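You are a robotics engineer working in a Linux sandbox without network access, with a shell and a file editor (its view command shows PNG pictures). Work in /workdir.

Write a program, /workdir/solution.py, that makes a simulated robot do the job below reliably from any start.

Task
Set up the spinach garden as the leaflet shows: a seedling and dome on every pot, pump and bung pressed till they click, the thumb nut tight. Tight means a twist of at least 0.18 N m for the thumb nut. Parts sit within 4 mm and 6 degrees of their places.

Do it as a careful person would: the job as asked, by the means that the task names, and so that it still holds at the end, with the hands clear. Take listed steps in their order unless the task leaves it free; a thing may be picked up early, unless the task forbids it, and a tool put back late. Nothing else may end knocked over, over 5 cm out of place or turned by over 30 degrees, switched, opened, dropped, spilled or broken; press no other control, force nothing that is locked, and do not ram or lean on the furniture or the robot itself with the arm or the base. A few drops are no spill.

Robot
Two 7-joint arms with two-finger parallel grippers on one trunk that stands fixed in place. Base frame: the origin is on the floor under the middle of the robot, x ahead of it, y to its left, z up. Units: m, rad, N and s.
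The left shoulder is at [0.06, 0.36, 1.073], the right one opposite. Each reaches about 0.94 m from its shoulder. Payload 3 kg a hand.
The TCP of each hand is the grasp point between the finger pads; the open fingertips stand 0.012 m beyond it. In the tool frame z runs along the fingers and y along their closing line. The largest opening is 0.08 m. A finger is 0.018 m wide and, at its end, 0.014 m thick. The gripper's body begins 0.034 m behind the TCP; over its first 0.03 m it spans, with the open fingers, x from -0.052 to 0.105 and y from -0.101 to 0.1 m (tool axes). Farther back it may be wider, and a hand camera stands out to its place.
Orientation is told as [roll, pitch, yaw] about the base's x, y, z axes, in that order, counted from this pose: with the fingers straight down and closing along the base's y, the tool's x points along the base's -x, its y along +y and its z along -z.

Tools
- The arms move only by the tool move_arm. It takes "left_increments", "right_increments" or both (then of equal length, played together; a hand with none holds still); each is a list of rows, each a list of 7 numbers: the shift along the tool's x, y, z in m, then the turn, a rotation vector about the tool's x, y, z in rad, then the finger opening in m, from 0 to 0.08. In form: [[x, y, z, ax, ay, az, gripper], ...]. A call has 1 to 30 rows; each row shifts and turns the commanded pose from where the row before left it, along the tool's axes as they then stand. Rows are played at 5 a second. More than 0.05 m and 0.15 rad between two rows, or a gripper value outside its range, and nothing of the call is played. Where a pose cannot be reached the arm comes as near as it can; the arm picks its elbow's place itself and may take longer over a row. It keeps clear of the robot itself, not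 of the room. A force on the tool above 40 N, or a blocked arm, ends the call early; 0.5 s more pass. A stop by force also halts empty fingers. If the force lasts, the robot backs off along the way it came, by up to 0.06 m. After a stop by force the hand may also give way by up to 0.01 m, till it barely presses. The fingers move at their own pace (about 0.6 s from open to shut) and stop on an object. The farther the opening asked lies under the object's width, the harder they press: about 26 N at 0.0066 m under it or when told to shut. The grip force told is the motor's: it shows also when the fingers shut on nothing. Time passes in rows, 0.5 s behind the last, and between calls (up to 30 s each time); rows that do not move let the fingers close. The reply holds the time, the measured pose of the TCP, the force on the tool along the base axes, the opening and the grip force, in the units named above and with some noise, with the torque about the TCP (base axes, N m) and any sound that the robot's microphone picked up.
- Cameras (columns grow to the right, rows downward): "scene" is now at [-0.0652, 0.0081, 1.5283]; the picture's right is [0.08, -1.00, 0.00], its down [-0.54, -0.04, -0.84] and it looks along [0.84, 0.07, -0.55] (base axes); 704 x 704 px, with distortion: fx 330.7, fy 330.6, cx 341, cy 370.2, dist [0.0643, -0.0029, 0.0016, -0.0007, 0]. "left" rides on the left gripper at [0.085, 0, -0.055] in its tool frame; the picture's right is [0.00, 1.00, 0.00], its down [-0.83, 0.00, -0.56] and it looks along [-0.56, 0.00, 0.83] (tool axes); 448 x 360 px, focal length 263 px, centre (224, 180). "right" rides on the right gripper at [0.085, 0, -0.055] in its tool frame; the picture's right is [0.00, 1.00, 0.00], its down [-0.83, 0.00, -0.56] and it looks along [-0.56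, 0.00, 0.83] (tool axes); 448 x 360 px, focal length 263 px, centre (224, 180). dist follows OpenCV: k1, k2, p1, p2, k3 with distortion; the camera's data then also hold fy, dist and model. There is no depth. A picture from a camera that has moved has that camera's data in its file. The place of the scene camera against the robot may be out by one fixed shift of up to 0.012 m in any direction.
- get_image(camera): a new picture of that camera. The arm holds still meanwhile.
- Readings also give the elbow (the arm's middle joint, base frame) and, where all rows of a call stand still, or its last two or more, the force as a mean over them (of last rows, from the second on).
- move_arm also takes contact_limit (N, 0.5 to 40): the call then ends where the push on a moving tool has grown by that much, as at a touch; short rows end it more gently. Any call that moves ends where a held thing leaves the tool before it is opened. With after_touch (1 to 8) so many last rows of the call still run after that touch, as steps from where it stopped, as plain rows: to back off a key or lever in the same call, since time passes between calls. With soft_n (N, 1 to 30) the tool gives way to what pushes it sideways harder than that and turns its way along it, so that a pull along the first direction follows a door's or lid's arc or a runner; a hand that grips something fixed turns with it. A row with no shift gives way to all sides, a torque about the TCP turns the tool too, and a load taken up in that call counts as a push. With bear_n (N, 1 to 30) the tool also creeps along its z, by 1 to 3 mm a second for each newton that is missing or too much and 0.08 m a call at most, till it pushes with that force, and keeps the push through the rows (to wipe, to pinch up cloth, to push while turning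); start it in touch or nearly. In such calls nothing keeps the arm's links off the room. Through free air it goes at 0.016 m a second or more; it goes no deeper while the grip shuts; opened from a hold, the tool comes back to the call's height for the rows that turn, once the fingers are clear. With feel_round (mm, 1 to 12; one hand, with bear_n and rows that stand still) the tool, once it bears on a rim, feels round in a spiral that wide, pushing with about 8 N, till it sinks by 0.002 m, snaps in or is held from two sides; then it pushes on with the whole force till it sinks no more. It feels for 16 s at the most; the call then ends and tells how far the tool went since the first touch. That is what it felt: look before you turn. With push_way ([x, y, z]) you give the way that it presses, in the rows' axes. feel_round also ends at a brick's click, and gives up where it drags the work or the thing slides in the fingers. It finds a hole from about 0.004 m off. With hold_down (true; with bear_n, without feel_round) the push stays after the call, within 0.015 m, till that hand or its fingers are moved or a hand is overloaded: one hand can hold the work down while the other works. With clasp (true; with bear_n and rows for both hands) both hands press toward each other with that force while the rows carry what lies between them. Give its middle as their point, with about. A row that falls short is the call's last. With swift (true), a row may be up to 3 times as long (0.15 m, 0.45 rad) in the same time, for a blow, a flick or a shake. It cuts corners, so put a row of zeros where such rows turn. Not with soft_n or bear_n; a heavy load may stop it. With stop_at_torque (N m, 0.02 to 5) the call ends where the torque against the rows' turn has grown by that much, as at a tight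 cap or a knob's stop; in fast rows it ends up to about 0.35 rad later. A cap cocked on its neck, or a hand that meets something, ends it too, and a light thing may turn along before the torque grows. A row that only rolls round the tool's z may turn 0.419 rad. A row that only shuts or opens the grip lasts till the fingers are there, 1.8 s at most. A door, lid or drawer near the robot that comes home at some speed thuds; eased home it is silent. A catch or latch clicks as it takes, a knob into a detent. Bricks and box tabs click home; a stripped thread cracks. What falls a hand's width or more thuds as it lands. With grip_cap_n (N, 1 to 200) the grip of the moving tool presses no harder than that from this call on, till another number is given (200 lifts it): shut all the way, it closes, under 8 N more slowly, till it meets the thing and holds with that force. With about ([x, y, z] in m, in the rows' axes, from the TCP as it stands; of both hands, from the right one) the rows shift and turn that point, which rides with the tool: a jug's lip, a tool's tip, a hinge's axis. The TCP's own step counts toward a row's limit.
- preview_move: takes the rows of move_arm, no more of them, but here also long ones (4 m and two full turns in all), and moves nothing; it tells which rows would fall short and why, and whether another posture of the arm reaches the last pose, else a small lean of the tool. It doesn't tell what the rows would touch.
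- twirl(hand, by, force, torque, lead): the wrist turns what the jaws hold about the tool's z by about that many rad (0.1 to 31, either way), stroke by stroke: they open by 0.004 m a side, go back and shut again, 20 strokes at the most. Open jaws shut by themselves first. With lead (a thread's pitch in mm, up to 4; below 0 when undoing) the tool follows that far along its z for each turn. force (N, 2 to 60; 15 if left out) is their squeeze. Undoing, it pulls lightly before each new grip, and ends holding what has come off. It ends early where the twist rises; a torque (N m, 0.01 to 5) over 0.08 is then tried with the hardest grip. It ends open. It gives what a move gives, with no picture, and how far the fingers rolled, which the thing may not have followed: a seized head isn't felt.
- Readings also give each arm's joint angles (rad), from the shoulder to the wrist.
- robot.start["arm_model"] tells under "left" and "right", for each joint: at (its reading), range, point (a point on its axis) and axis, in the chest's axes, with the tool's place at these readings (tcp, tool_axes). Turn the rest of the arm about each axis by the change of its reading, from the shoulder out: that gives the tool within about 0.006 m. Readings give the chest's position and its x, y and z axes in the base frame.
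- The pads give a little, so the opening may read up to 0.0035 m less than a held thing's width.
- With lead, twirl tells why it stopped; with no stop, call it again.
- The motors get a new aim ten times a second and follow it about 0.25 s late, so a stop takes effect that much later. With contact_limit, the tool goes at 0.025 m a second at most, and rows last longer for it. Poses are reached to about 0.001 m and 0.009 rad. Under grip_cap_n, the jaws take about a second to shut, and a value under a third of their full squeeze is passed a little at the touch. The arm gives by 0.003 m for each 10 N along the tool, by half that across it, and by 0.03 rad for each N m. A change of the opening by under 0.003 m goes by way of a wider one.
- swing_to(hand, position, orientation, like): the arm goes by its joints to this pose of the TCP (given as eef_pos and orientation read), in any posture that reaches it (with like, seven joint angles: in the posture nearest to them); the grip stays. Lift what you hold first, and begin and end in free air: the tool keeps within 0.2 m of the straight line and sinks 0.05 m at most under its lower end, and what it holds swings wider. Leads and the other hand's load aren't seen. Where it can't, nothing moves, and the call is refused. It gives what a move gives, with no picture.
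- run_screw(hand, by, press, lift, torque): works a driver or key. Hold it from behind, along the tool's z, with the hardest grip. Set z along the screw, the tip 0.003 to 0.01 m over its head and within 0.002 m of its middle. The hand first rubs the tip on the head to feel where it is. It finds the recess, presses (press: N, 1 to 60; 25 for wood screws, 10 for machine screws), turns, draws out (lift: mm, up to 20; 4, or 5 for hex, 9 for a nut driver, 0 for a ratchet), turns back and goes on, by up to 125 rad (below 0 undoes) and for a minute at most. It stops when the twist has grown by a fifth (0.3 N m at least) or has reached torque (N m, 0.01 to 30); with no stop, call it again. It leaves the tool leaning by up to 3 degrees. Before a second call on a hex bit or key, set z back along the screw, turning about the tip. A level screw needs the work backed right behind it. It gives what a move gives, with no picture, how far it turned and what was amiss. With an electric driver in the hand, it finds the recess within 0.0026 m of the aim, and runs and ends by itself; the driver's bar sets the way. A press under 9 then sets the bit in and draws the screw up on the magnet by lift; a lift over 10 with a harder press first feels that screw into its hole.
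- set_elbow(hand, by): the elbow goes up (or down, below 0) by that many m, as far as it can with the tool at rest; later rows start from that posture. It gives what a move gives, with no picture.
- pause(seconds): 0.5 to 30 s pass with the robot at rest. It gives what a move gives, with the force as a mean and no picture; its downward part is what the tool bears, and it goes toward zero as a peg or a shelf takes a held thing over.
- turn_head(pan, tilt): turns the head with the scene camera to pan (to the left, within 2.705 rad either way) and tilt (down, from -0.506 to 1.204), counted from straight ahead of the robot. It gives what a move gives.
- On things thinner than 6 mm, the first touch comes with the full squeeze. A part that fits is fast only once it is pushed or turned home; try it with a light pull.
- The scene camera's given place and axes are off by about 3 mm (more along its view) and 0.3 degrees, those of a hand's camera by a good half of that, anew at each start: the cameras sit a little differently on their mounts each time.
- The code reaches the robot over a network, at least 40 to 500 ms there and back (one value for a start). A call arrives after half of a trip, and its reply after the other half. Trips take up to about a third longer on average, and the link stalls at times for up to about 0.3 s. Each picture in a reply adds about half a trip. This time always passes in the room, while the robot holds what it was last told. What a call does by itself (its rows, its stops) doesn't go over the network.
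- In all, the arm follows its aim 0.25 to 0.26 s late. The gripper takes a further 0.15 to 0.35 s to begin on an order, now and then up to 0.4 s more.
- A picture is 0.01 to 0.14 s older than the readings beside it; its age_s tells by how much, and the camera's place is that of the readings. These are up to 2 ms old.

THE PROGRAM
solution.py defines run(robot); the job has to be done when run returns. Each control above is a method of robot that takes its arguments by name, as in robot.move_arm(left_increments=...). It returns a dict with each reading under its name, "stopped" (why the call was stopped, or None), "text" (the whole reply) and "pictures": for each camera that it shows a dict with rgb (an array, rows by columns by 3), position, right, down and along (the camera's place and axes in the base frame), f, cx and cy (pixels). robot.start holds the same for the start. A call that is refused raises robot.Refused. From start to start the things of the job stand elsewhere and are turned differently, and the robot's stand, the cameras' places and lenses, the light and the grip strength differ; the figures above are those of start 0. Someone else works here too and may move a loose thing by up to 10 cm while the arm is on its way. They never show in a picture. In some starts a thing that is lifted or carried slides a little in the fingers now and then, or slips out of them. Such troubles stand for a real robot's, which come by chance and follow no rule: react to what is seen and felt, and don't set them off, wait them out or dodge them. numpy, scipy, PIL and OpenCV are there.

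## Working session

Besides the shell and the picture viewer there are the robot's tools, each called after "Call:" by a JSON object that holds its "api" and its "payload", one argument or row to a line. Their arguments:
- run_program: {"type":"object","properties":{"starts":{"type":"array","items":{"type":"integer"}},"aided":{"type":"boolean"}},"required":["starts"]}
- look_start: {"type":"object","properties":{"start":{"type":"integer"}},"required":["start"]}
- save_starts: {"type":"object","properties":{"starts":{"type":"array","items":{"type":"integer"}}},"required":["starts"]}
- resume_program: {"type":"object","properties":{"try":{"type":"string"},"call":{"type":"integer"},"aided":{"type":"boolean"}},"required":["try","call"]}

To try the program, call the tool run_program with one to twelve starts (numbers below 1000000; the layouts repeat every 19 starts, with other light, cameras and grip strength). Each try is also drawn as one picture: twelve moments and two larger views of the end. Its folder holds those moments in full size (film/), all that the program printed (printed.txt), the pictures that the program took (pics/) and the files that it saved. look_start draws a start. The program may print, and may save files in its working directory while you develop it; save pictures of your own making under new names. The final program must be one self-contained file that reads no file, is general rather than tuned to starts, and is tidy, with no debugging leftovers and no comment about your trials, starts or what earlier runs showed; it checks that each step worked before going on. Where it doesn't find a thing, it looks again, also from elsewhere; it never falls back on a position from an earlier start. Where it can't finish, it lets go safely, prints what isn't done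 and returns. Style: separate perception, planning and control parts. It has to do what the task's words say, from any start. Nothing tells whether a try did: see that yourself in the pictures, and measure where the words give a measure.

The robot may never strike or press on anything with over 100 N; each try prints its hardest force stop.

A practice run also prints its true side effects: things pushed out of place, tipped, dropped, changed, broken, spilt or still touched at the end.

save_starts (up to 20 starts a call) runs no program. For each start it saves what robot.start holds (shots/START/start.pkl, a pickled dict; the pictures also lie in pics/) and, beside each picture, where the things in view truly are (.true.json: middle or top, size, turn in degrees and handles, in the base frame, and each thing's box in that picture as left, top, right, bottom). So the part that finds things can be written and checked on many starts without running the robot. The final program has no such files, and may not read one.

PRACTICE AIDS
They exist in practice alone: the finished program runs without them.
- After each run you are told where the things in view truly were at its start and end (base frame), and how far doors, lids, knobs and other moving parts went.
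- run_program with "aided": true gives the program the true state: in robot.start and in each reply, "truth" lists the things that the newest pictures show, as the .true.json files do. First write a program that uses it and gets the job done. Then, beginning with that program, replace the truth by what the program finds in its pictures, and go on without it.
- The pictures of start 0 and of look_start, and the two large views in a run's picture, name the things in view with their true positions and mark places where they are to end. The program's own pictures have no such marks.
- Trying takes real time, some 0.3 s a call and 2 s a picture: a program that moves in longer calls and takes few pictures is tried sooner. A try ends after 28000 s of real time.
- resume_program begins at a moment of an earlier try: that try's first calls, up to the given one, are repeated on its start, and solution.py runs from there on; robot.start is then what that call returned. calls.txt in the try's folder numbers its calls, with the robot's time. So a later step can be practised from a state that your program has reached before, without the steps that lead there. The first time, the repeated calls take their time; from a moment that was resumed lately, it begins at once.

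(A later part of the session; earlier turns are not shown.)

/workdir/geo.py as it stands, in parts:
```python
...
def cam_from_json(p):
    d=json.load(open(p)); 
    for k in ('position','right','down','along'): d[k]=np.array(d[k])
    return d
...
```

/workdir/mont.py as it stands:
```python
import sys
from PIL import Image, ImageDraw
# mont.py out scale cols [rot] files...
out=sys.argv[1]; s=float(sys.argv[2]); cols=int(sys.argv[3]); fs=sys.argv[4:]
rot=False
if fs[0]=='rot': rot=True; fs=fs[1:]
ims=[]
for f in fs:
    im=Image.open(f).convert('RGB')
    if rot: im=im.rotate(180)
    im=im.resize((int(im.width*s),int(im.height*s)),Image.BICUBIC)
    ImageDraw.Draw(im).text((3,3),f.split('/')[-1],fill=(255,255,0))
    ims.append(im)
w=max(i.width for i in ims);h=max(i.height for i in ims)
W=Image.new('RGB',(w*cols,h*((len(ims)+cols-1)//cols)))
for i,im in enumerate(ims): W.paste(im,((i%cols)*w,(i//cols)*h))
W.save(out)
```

View /workdir/tmp/a.png

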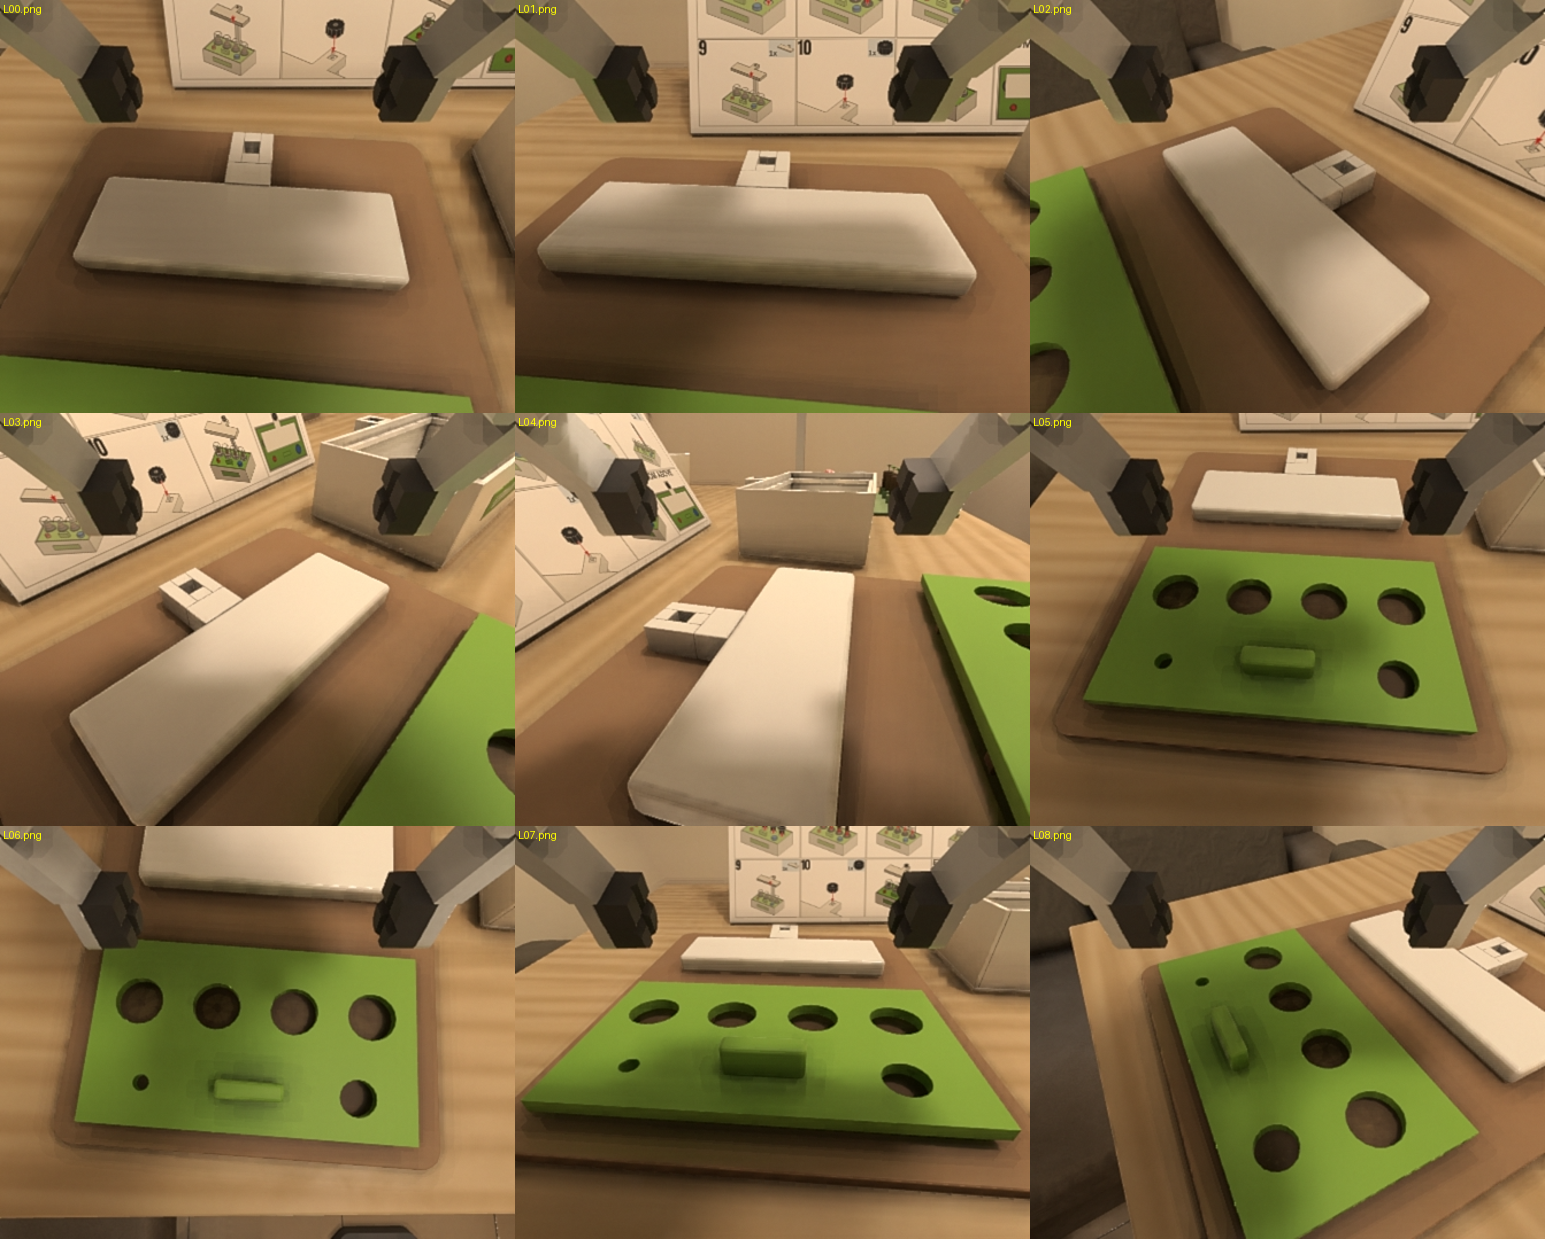

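View /workdir/tmp/b.png

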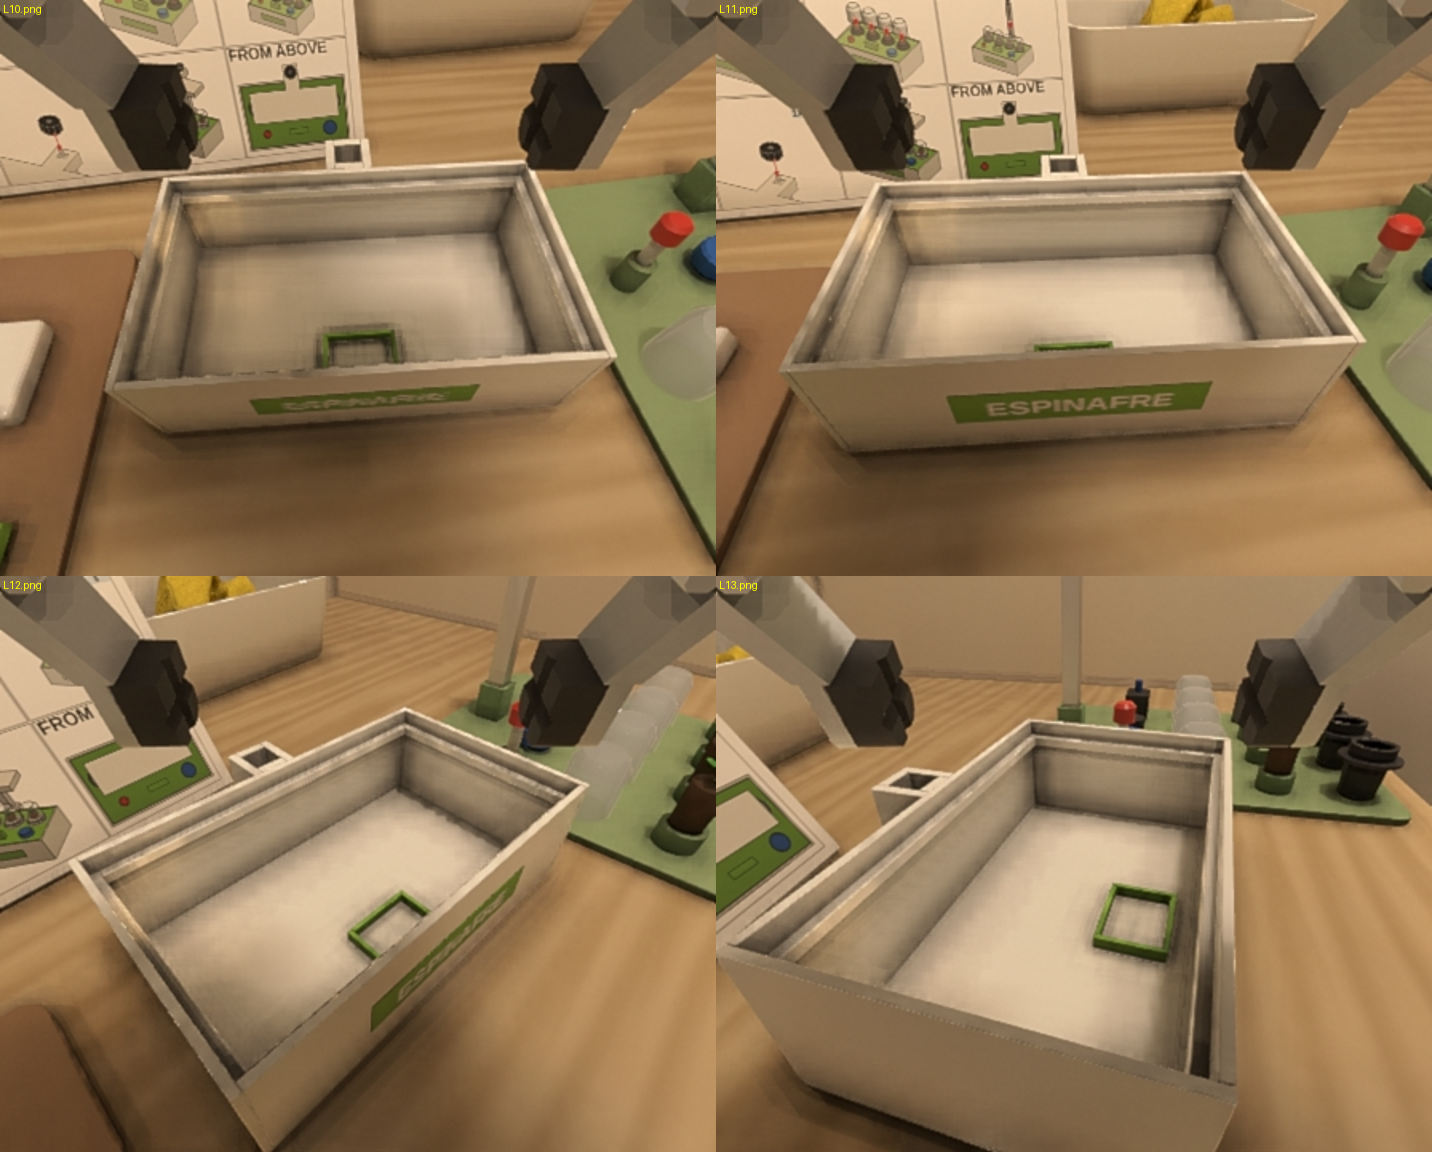

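```bash
cd /workdir/runs/003_start0; python3 ../../mont.py ../../tmp/a.png 1.2 3 rot R0[1-356].png R0[89].png R1[0-2].png
```

```text
(no output)
```

View /workdir/tmp/a.png

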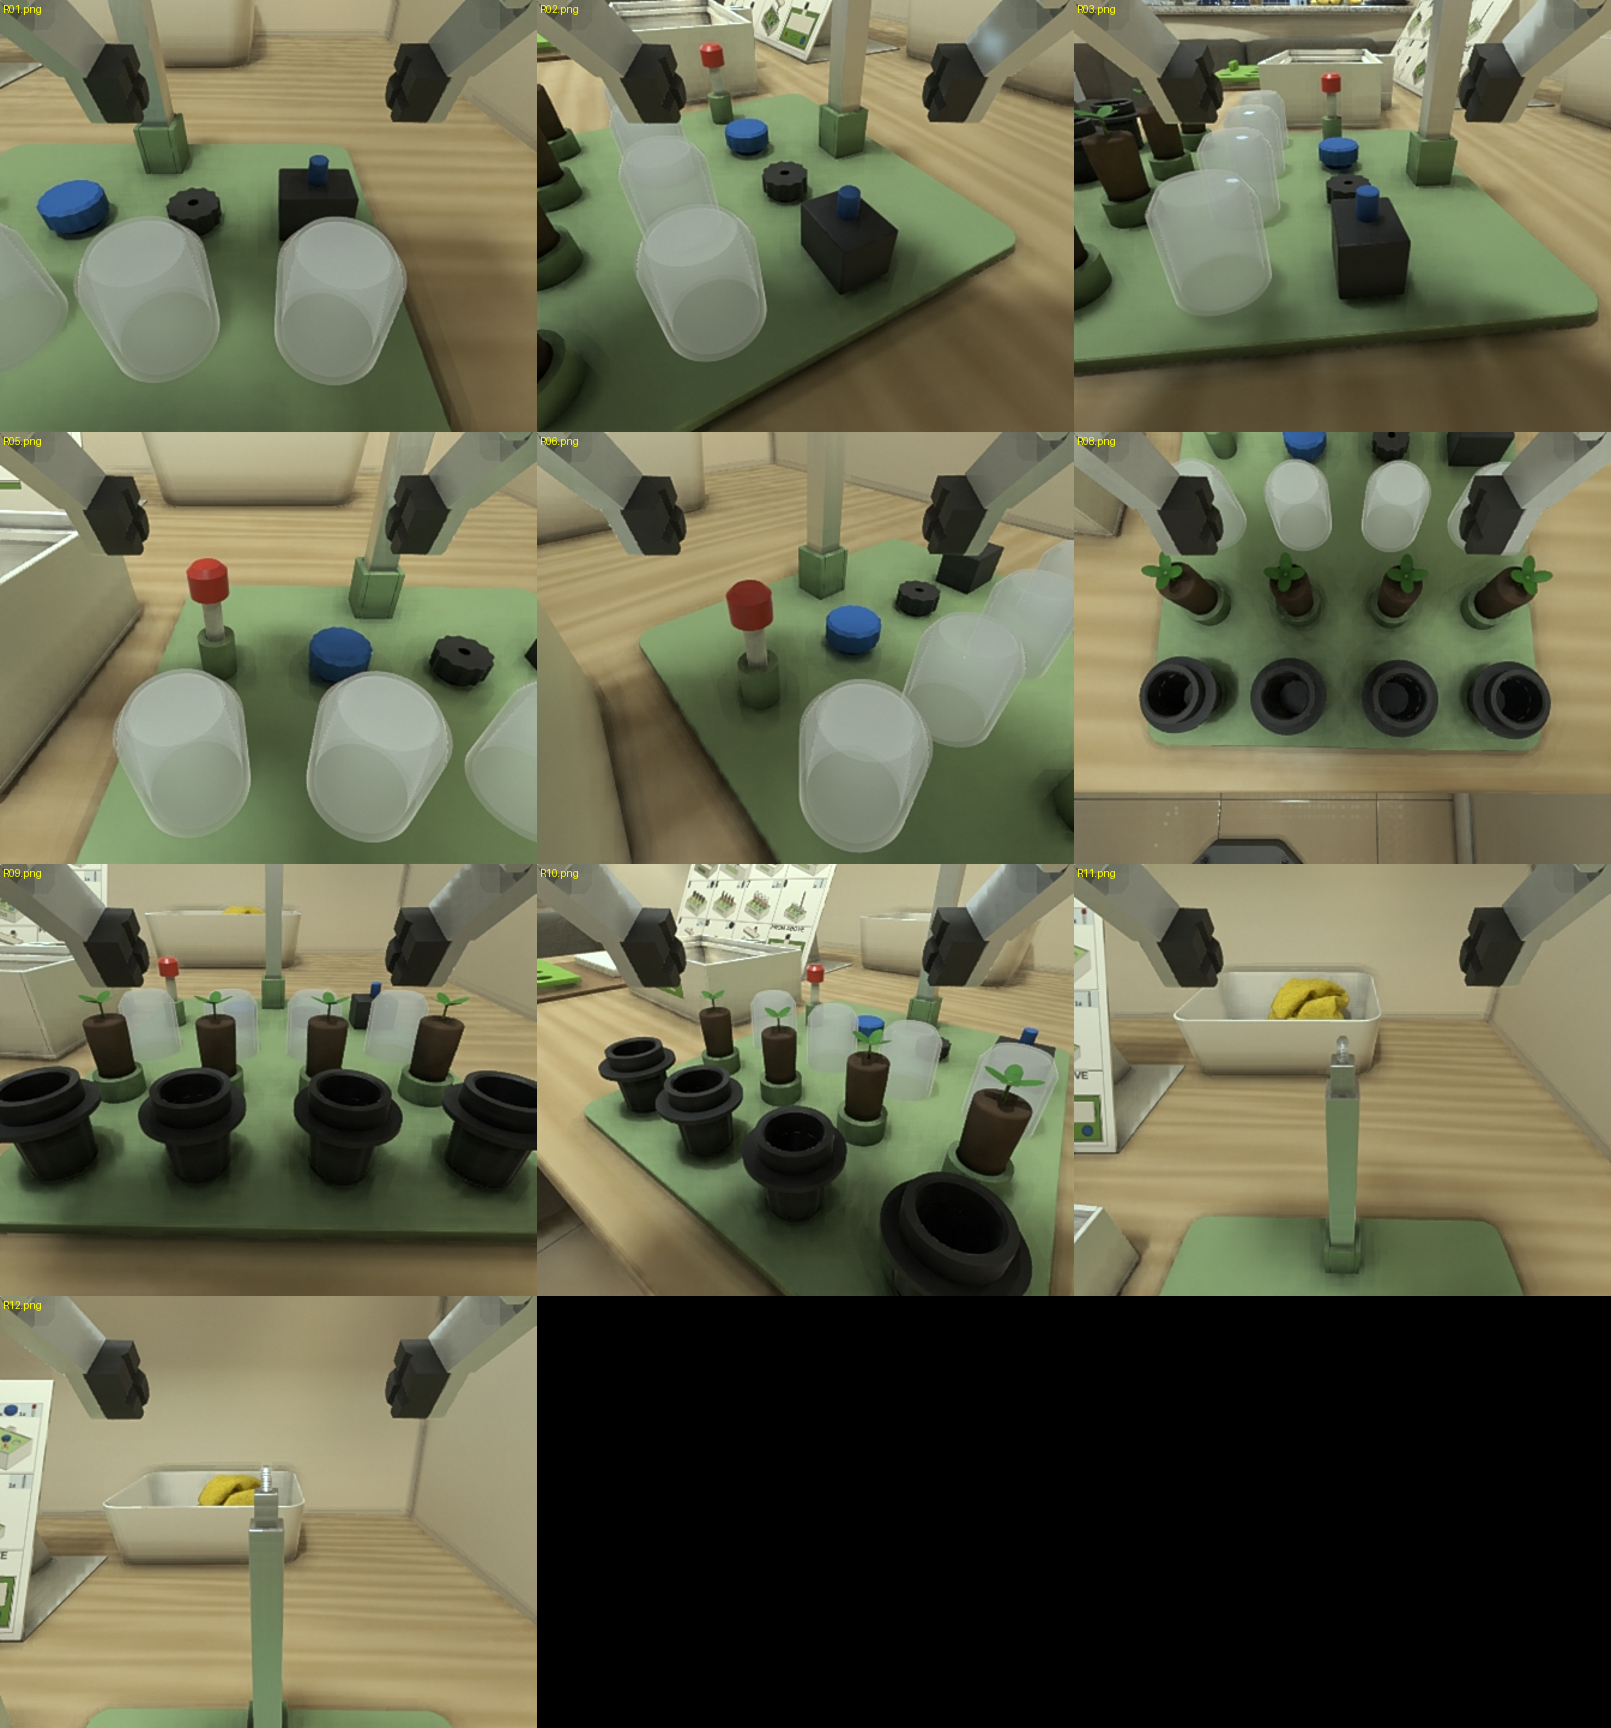

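```bash
cd /workdir
mkdir -p dev; cat > dev/eng.py <<'E'
import numpy as np, cv2, json
from scipy.spatial.transform import Rotation as Rot
from scipy.ndimage import map_coordinates
def rotv(v): return Rot.from_rotvec(v).as_matrix()
def rz(a): return rotv([0,0,a])
CAM_AX=np.array([[0,1,0],[-.8277,0,-.5612],[-.5612,0,.8277]])
class View:
    def __init__(s,path,mount=None):
        d=json.load(open(path+'.json')); s.name=path
        s.rgb=cv2.imread(path+'.png')[:,:,::-1].copy()
        s.pos0=np.array(d['position']); A=np.array([d['right'],d['down'],d['along']])
        u,_,vt=np.linalg.svd(A); s.ax0=u@vt
        s.f,s.cx,s.cy=d['f'],d['cx'],d['cy']; s.d=d
        g=np.sqrt(s.rgb.astype(np.float32)/255+.01)*255
        s.img=cv2.GaussianBlur(g,(0,0),.7)
        s.set(np.zeros(6) if mount is None else mount)
        s.mask=np.ones(s.rgb.shape[:2],np.uint8)
        P=np.array([[448,360],[448,300],[385,262],[375,250],[320,250],[318,300],[325,330],[365,335],[390,360]])
        cv2.fillPoly(s.mask,[P,np.c_[448-P[:,0],P[:,1]]],0)
    def set(s,m):
        s.pos=s.pos0+s.ax0.T@m[:3]; s.ax=rotv(m[3:]).T@s.ax0
    def proj(s,P):
        Q=(P-s.pos)@s.ax.T
        return Q[...,:2]/Q[...,2:]*s.f+[s.cx-.5,s.cy-.5]
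    def ray(s,u,v): return s.ax.T@np.array([(u+.5-s.cx)/s.f,(v+.5-s.cy)/s.f,1])
    def onz(s,u,v,z):
        r=s.ray(u,v); return s.pos+r*(z-s.pos[2])/r[2]
def seg(a,b,sp=.002):
    a=np.array(a,float);b=np.array(b,float);L=np.linalg.norm(b-a)
    n=int(np.clip(L/sp+.123,3,40)); t=(np.arange(n)+.8)/(n+.6)
    return a+t[:,None]*(b-a),np.tile((b-a)/L,(n,1))
class Box:
    def __init__(s,x,y,sx,sy,z0,z1,e='tbs',hole=False,solid=True):
        s.c=np.array([x,y,(z0+z1)/2]); s.h=np.array([sx,sy,z1-z0])/2; s.e=e; s.hole=hole; s.solid=solid
    def inside(s,P,m): return (np.abs(P-s.c)<s.h-m).all(-1)
    def edges(s,eye):
        C=np.array([[1,1],[1,-1],[-1,-1],[-1,1],[1,1]]); out=[]
        for i in range(4):
            for k,z in(('t',1),('b',-1)):
                if k in s.e: out.append(seg(s.c+s.h*[*C[i],z],s.c+s.h*[*C[i+1],z]))
            if 's' in s.e: out.append(seg(s.c+s.h*[*C[i],-1],s.c+s.h*[*C[i],1]))
        return out
class Cone:
    def __init__(s,x,y,r0,r1,z0,z1,e='tbs',hole=False,solid=True):
        s.c=np.array([x,y]); s.r0,s.r1,s.z0,s.z1=r0,r1,z0,z1; s.e=e; s.hole=hole; s.solid=solid
    def inside(s,P,m):
        t=(P[...,2]-s.z0)/(s.z1-s.z0)
        return (P[...,2]>s.z0+m)&(P[...,2]<s.z1-m)&(np.hypot(P[...,0]-s.c[0],P[...,1]-s.c[1])<s.r0+t*(s.r1-s.r0)-m)
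    def edges(s,eye):
        out=[]
        for k,r,z in(('t',s.r1,s.z1),('b',s.r0,s.z0)):
            if k in s.e:
                n=int(np.clip(r*6.28/.002+.123,16,48)); a=np.arange(n)*2*np.pi/n
                out.append((np.c_[s.c[0]+r*np.cos(a),s.c[1]+r*np.sin(a),np.full(n,z)],np.c_[-np.sin(a),np.cos(a),0*a]))
        if 's' in s.e:
            d=eye[:2]-s.c; re=s.r0+(eye[2]-s.z0)*(s.r1-s.r0)/(s.z1-s.z0); b=np.arccos(np.clip(re/np.linalg.norm(d),-1,1))
            for a in np.arctan2(d[1],d[0])+np.array([b,-b]):
                u=np.array([np.cos(a),np.sin(a)]); out.append(seg([*(s.c+u*s.r0),s.z0],[*(s.c+u*s.r1),s.z1]))
        return out
def edges(prims,eye):
    E=[e for p in prims for e in p.edges(eye)]
    return np.vstack([e[0] for e in E]),np.vstack([e[1] for e in E])
STEPS=np.r_[np.arange(.0008,.02,.0008),np.arange(.02,.2,.002)]
def filled(prims,Q,m):
    ins=np.zeros(Q.shape[:-1],bool)
    for p in prims:
        if p.hole: ins&=~p.inside(Q,-m)
        elif p.solid: ins|=p.inside(Q,m)
    return ins
def visible(prims,P,eye):
    d=eye-P; d/=np.linalg.norm(d,axis=1)[:,None]
    return ~filled(prims,P[:,None]+d[:,None]*STEPS[:,None],.0002).any(1)
def search(v,uv,n,rng):
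    s=np.arange(-rng-1,rng+1.01,.5); t=np.c_[-n[:,1],n[:,0]]
    pr=0
    for k in(-1,0,1):
        G=(uv[:,None]+n[:,None]*s[:,None]+k*t[:,None]).astype(np.float32)
        pr=pr+cv2.remap(v.img,G[...,0],G[...,1],cv2.INTER_LINEAR,borderMode=cv2.BORDER_REPLICATE)/3
    g=np.linalg.norm(pr[:,2:]-pr[:,:-2],axis=2); s=s[1:-1]
    pk=(g[:,1:-1]>=g[:,2:])&(g[:,1:-1]>=g[:,:-2])
    sc=np.where(pk,np.sqrt(g[:,1:-1])*np.exp(-.5*(s[1:-1]/(rng*.7))**2),0); i=sc.argmax(1)+1; r=np.arange(len(i))
    a,b,c=g[r,i-1],g[r,i],g[r,i+1]
    off=s[i]+.25*(a-c)/np.minimum(a-2*b+c,-1e-6)
    return off,np.where(sc.max(1)>0,b,0)
def world(v,obj):
    prims,p,R=obj; eye=R.T@(v.pos-p); P,T=edges(prims,eye)
    return P,T,eye
def bundle(build,par,views,fixed=(),sched=(8,6,4,3,2,2,1.5,1.5),mount0=None,fitmount=True,prior=None,thr=3):
    """build(par)->list of (prims,p,R)"""
    keys=[k for k in par if k not in fixed]; x=np.r_[[par[k] for k in keys],np.zeros(6) if mount0 is None else mount0]; x0=x.copy()
    sig=np.r_[[(prior or {}).get(k,.05 if 'yaw' in k else .004) for k in keys],([.003]*3+[.004]*3) if fitmount else [1e-7]*6]
    def allp(x,full=False):
        objs=build({**par,**dict(zip(keys,x))}); out=[]
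        for v in views:
            v.set(x[-6:])
            for j,o in enumerate(objs):
                P,T,eye=world(v,o); W=P@o[2].T+o[1]; uv=v.proj(W)
                if full:
                    t=v.proj(W+1e-4*T@o[2].T)-uv; t/=np.linalg.norm(t,axis=1)[:,None]+1e-12
                    ok=(uv>4).all(1)&(uv<[443,355]).all(1)&((W-v.pos)@v.ax[2]>.03)
                    ok[ok]=v.mask[uv[ok,1].astype(int),uv[ok,0].astype(int)]>0
                    ok[ok]=visible(o[0],P[ok],eye)
                    for k,b in enumerate(objs):
                        if k!=j and ok.any(): ok[ok]=visible(b[0],(W[ok]-b[1])@b[2],b[2].T@(v.pos-b[1]))
                    out.append((v,uv,np.c_[-t[:,1],t[:,0]],ok))
                else: out.append(uv)
        return out if full else np.vstack(out)
    for rng in sched:
        F=allp(x,True); off=[];st=[]
        for v,uv,n,ok in F:
            o=np.zeros(len(uv));g=o.copy()
            if ok.any(): o[ok],g[ok]=search(v,uv[ok],n[ok],rng)
            off.append(o);st.append(g)
        off=np.concatenate(off);st=np.concatenate(st);N=np.vstack([f[2] for f in F]);U=np.vstack([f[1] for f in F])
        J=np.array([((allp(x+1e-7*e)-U)*N).sum(1)/1e-7 for e in np.eye(len(x))]).T
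        w0=np.clip((st-thr)/8,0,1); dx=np.zeros(len(x)); J[w0==0]=0
        for it in range(8):
            r=off-J@dx; w=w0/(1+(r/(rng*.25))**2)
            H=J.T@(J*w[:,None])+np.diag(1/sig**2); dx=np.linalg.solve(H,J.T@(w*off)-(x-x0)/sig**2)
        x=x+dx
    print('n',(w0>0).sum(),'med',np.median(np.abs(r[w0>0])).round(3))
    sd=np.sqrt(np.diag(np.linalg.inv(H)))
    print(' '.join(f'{k}={a*1000:.2f}' for k,a in zip(keys,x)),'\nmount',np.round(x[-6:]*1000,2),np.round(sd[-6:]*1000,2))
    return {**par,**dict(zip(keys,x))},x[-6:],allp(x,True)
def overlay(F,out,scale=2,cols=2,sel=None,crop=False,gain=1):
    ims={}
    for v,uv,n,ok in F: ims.setdefault(v.name,[v,[]])[1].append(uv[ok])
    L=[]
    for i,(v,U) in enumerate(ims.values()):
        if sel is not None and i not in sel: continue
        U=np.vstack(U); rgb=(255*(v.rgb/255.)**(1/gain)).astype(np.uint8); o=np.zeros(2); sc=scale
        if crop and len(U):
            c=(U.min(0)+U.max(0))/2; o=np.clip(c-crop/2,0,[448-crop,360-crop]).astype(int); rgb=rgb[o[1]:o[1]+crop,o[0]:o[0]+crop]
        im=cv2.resize(rgb[:,:,::-1],None,fx=sc,fy=sc,interpolation=cv2.INTER_CUBIC)
        for p in (U-o+.5)*sc-.5: cv2.circle(im,tuple(int(a*16) for a in p),12,(255,0,255),-1,cv2.LINE_AA,4)
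        L.append(im[::-1,::-1])
    while len(L)%cols: L.append(L[0]*0)
    cv2.imwrite(out,np.vstack([np.hstack(L[i:i+cols]) for i in range(0,len(L),cols)]))
E
cat > dev/f1.py <<'E'
from eng import *
V=[View(f'../runs/003_start0/L{i:02d}') for i in range(14)]
v=V[5]; R=rz(np.radians(-5))
for u,w in [(1175,592),(1248,596),(1324,601),(1401,606),(1163,661),(1398,679),(1084,698),(1476,730),(1155,547),(1434,562)]:
    print(np.round(R.T@(v.onz(447-(u-1030)/1.15,359-(w-413)/1.15,.764)-[.667,.342,.764]),4))
for u,w in [(1241,648),(1315,651),(1240,662),(1315,665)]:
    print('h',np.round(R.T@(v.onz(447-(u-1030)/1.15,359-(w-413)/1.15,.784)-[.667,.342,.764]),4))
v=V[0]
for u,w in [(107,177),(393,194),(75,255),(409,283),(233,132),(273,134),(252,147)]:
    print('lamp',np.round(R.T@(v.onz(447-u/1.15,359-w/1.15,.762)-[.667,.342,.762]),4))
v=V[13]; R=rz(np.radians(-6))
for u,w,z in [(1030,720,.816),(1230,740,.816),(722,948,.816),(1236,1095,.816),(1114,884,.75),(1177,892,.75),(1167,950,.75),(1093,937,.75),(872,789,.81),(905,768,.81),(912,779,.81)]:
    print('tank',np.round(R.T@(v.onz(447-(u-716)/1.6,359-(w-576)/1.6,z)-[.835,.024,z]),4))
E
cd dev; python3 f1.py
```

```text
[0.0186 0.0848 0.    ]
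[0.0197 0.0288 0.    ]
[ 0.0201 -0.0283  0.    ]
[ 0.0205 -0.0846  0.    ]
[-0.0387  0.0753  0.    ]
[-0.0375 -0.076   0.    ]
[-0.0672  0.1153  0.    ]
[-0.065  -0.1168  0.    ]
[0.0653 0.1165 0.    ]
[ 0.0681 -0.1166  0.    ]
h [-0.0351  0.0217  0.02  ]
h [-0.0332 -0.0223  0.02  ]
h [-0.0442  0.0206  0.02  ]
h [-0.0422 -0.0227  0.02  ]
lamp [0.1848 0.1039 0.    ]
lamp [ 0.1869 -0.1013  0.    ]
lamp [0.1228 0.101  0.    ]
lamp [ 0.1223 -0.0999  0.    ]
lamp [0.2399 0.0186 0.    ]
lamp [ 0.2403 -0.0142  0.    ]
lamp [0.2242 0.0015 0.    ]
tank [ 0.0532 -0.1205  0.    ]
tank [-0.0882 -0.1194  0.    ]
tank [0.0565 0.1185 0.    ]
tank [-0.0874  0.1193  0.    ]
tank [-0.0334 -0.0298  0.    ]
tank [-0.0711 -0.0332  0.    ]
tank [-0.0704  0.0157  0.    ]
tank [-0.0323  0.0177  0.    ]
tank [0.0958 0.0036 0.    ]
tank [ 0.0963 -0.0267  0.    ]
tank [ 0.0831 -0.0141  0.    ]
```

```bash
cd /workdir/dev; cat > f2.py <<'E'
from eng import *
import pickle
V=[View(f'../runs/003_start0/L{i:02d}') for i in range(14)]
par=dict(dx=.667,dy=.342,dyaw=-.087,dz=.764,dth=.008,dw=.134,dl=.232,hx=.02,hp=.0565,hr=.016,sx=-.038,sy=.076,sr=.0048,bx=-.038,by=-.076,br=.012,gx=-.038,gw=.01,gl=.044,gh=.02,
 lx=.82,ly=.33,lyaw=-.087,lz=.762,lth=.014,lw=.062,ll=.204,qx=.07,qs=.0125,tw=.032,tb=.086,tz=0.,
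 tx=.82,ty=.0255,tyaw=-.105,th=.816,W=.144,Ln=.242,wall=.004,kx=.087,ko=.03,ki=.019,kz=.81,cx=-.037,cy=-.0075,cw=.038,cl=.048,cwi=.031,cli=.041,cz=.75,lez=.806,lew=.005,tab=.74)
def build(p):
    globals().update(p)
    deck=[Box(0,0,dw,dl,-dth,0,'tb')]+[Cone(hx,hp*k,hr,hr,-dth,0,'t',hole=True) for k in(-1.5,-.5,.5,1.5)]+[Cone(sx,sy,sr,sr,-dth,0,'t',hole=True),Cone(bx,by,br,br,-dth,0,'t',hole=True),Box(gx,0,gw,gl,0,gh,'ts')]
    lamp=[Box(0,0,lw,ll,-lth,0,'t'),Box((lw/2+tb)/2,0,tb-lw/2,tw,-lth,tz,'ts'),Box(qx,0,qs,qs,-lth,tz,'t',hole=True)]
    tank=[Box(0,0,W,Ln,tab,th,'ts'),Box(0,0,W-2*wall,Ln-2*wall,lez,th,'t',hole=True),Box(0,0,W-2*wall-2*lew,Ln-2*wall-2*lew,.744,lez,'t',hole=True),
      Box(kx,0,ko,ko,.76,kz,'t'),Box(kx,0,ki,ki,.76,kz,'t',hole=True),Box(cx,cy,cw,cl,.744,cz,'t'),Box(cx,cy,cwi,cli,.744,cz,'t',hole=True)]
    return [(deck,np.array([dx,dy,dz]),rz(dyaw)),(lamp,np.array([lx,ly,lz]),rz(lyaw)),(tank,np.array([tx,ty,0]),rz(tyaw))]
par,m,F=bundle(build,par,V,fixed=('lth',),sched=(6,5,4,3,2,2,1.5,1.5))
pickle.dump((par,m),open('left.pkl','wb'))
overlay(F,'../tmp/a.png',1.7,2,sel=[0,6,10,13])
E
time python3 f2.py
```

```text
n 8808 med 0.233
dx=667.14 dy=342.46 dyaw=-80.17 dz=764.61 dth=7.52 dw=133.98 dl=232.16 hx=20.04 hp=56.07 hr=16.86 sx=-38.02 sy=75.02 sr=5.39 bx=-37.97 by=-75.05 br=12.57 gx=-38.15 gw=11.38 gl=42.95 gh=19.21 lx=819.02 ly=330.18 lyaw=-81.62 lz=764.66 lw=65.16 ll=200.29 qx=67.78 qs=12.44 tw=32.21 tb=83.74 tz=1.87 tx=819.55 ty=25.26 tyaw=-110.49 th=816.59 W=143.91 Ln=241.82 wall=3.96 kx=91.96 ko=30.71 ki=18.61 kz=813.61 cx=-35.71 cy=-6.65 cw=38.16 cl=46.83 cwi=31.47 cli=46.73 cz=749.75 lez=809.16 lew=3.96 tab=740.00 
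mount [ 0.19  0.    0.91 -2.1   0.5   1.35] [0.07 0.1  0.09 0.27 0.3  0.23]
real	0m13.986s
user	0m15.136s
sys	0m0.104s
```

View /workdir/tmp/a.png

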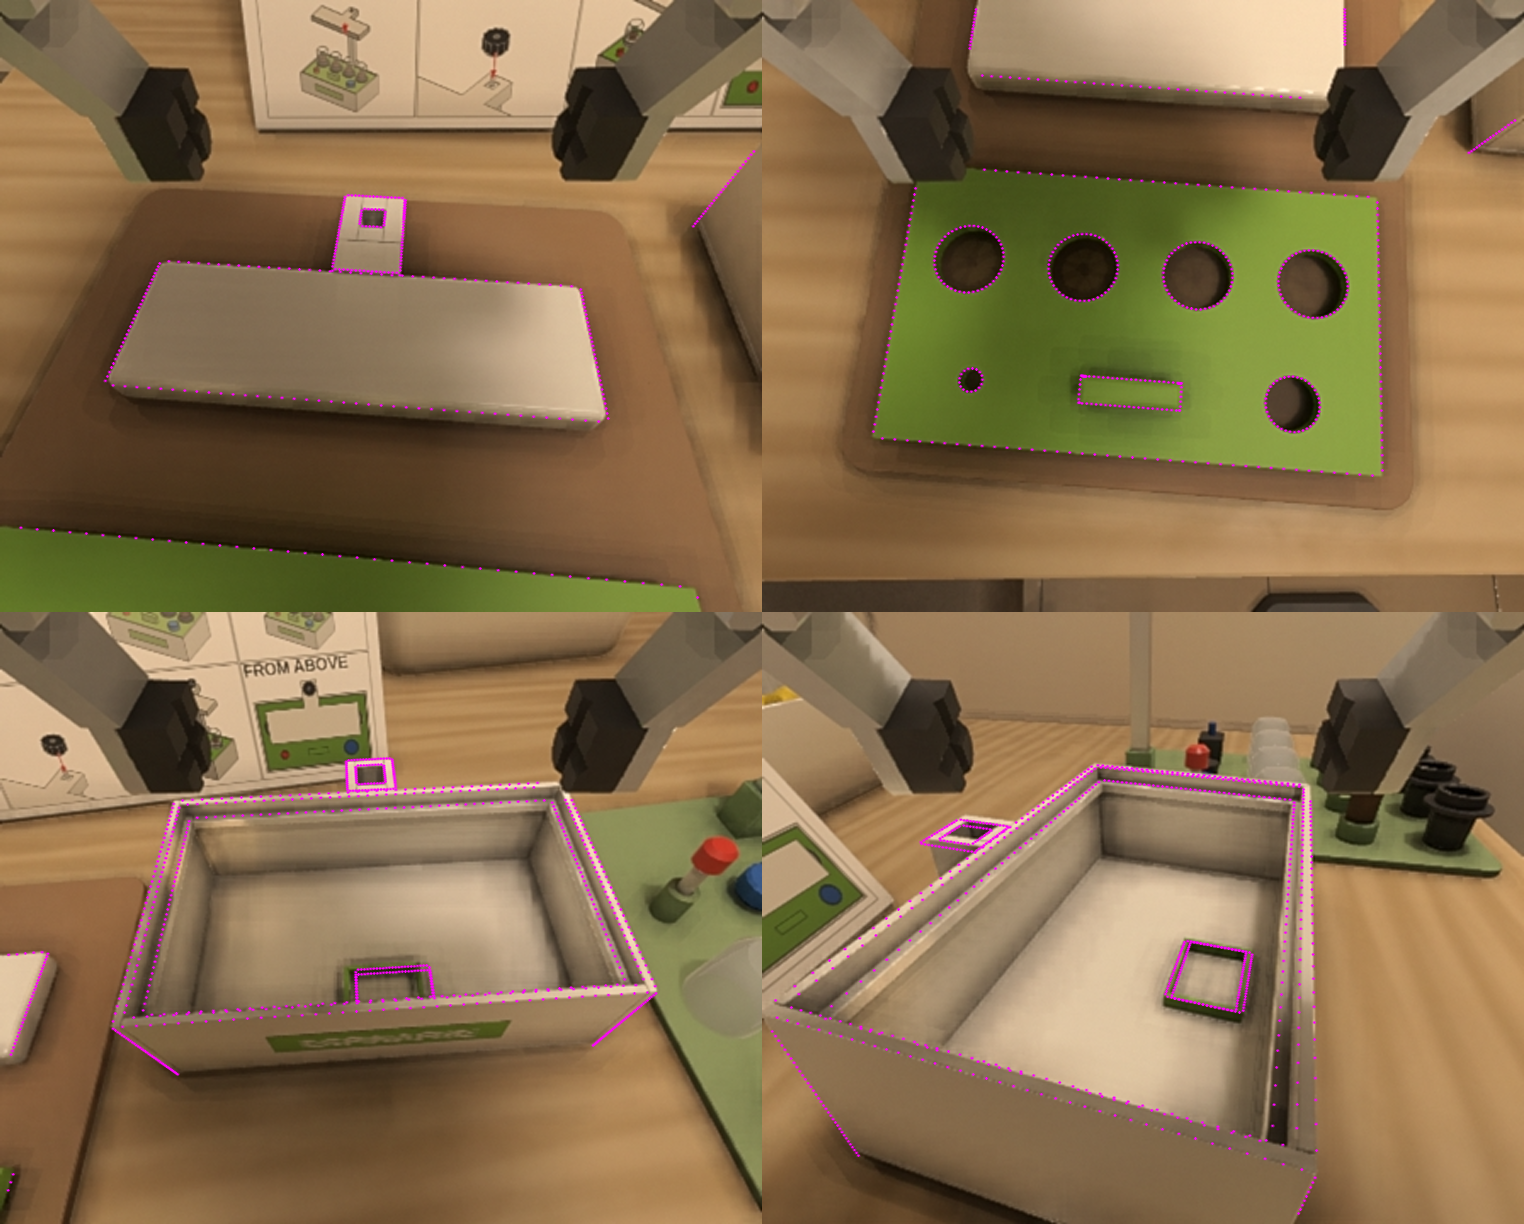

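```bash
cd /workdir/dev; sed -i 's/kz=.81,cx=-.037,cy=-.0075,cw=.038,cl=.048,cwi=.031,cli=.041,cz=.75,lez=.806,lew=.005/kz=.816,cx=-.039,cy=0.,cw=.036,cl=.046,cwi=.029,cli=.039,cz=.758,lez=.808,lew=.004/; s/lz=.762/lz=.765/; s/lx=.82,ly=.33/lx=.819,ly=.33/; s/lw=.062,ll=.204,qx=.07/lw=.065,ll=.2,qx=.068/; s/tb=.086/tb=.084/; s/fixed=(.lth.,)/fixed=("lth","dz","th")/; s/sched=(6,5,4,3,2,2,1.5,1.5)/sched=(4,4,3,3,2,2,1.5,1.5)/; s/^overlay.*/overlay([f for i,f in enumerate(F) if i%3==2],"..\/tmp\/a.png",3,2,sel=[10,11,12,13],crop=220)/' f2.py; python3 f2.py
cat > f3.py <<'E'
from eng import *
V=[View(f'../runs/003_start0/R{i:02d}') for i in range(14)]
def tri(obs):
    A=np.zeros((3,3));b=np.zeros(3)
    for i,cell,u,w in obs:
        v=V[i]; r=v.ray(447-(u-537.6*(cell%3))/1.2,359-(w-432*(cell//3))/1.2); r/=np.linalg.norm(r)
        M=np.eye(3)-np.outer(r,r); A+=M;b+=M@v.pos
    return np.linalg.solve(A,b).round(4)
print('nozzle',tri([(1,0,318,161),(2,1,849,191),(3,2,1368,190)]))
print('nut',tri([(1,0,195,202),(2,1,785,172),(3,2,1349,182),(5,3,464,651),(6,4,920,591)]))
print('bung',tri([(1,0,73,198),(2,1,746,129),(3,2,1338,145),(5,3,340,646),(6,4,854,622)]))
print('pump corner front right top',tri([(1,0,358,197),(2,1,839,252),(3,2,1333,247)]))
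print('pump corner back right top',tri([(1,0,350,170),(2,1,898,232),(3,2,1410,243)]))
print('pump corner front left top',tri([(1,0,278,197),(2,1,800,212),(3,2,1330,207)]))
print('stud top',tri([(11,8,1342,1037),(12,9,266,1467)]),'tenon',tri([(11,8,1342,1066),(12,9,266,1493)]),'shoulder',tri([(11,8,1342,1099),(12,9,266,1531)]))
E
python3 f3.py
```

```text
n 8944 med 0.235
dx=667.10 dy=342.43 dyaw=-80.25 dth=7.41 dw=134.03 dl=232.30 hx=20.02 hp=56.10 hr=16.87 sx=-38.04 sy=75.03 sr=5.40 bx=-38.03 by=-75.09 br=12.56 gx=-38.48 gw=11.32 gl=43.05 gh=19.68 lx=818.96 ly=330.16 lyaw=-81.78 lz=764.09 lw=65.23 ll=200.35 qx=67.81 qs=12.44 tw=32.21 tb=83.79 tz=1.91 tx=819.51 ty=25.26 tyaw=-110.27 W=143.94 Ln=241.82 wall=3.92 kx=86.96 ko=30.24 ki=18.16 kz=816.29 cx=-37.54 cy=1.97 cw=34.02 cl=44.36 cwi=27.84 cli=44.31 cz=756.94 lez=808.67 lew=4.01 tab=740.00 
mount [ 0.12 -0.52  1.27 -2.56  0.64  1.49] [0.07 0.06 0.07 0.25 0.3  0.23]
nozzle [ 0.8076 -0.3745  0.7934]
nut [ 0.8096 -0.3074  0.7658]
bung [ 0.8103 -0.2397  0.7683]
pump corner front right top [ 0.7911 -0.3936  0.7811]
pump corner back right top [ 0.8209 -0.3953  0.7796]
pump corner front left top [ 0.7936 -0.3562  0.7773]
stud top [ 0.8791 -0.274   0.9535] tenon [ 0.8702 -0.2741  0.943 ] shoulder [ 0.8698 -0.2741  0.9237]
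```

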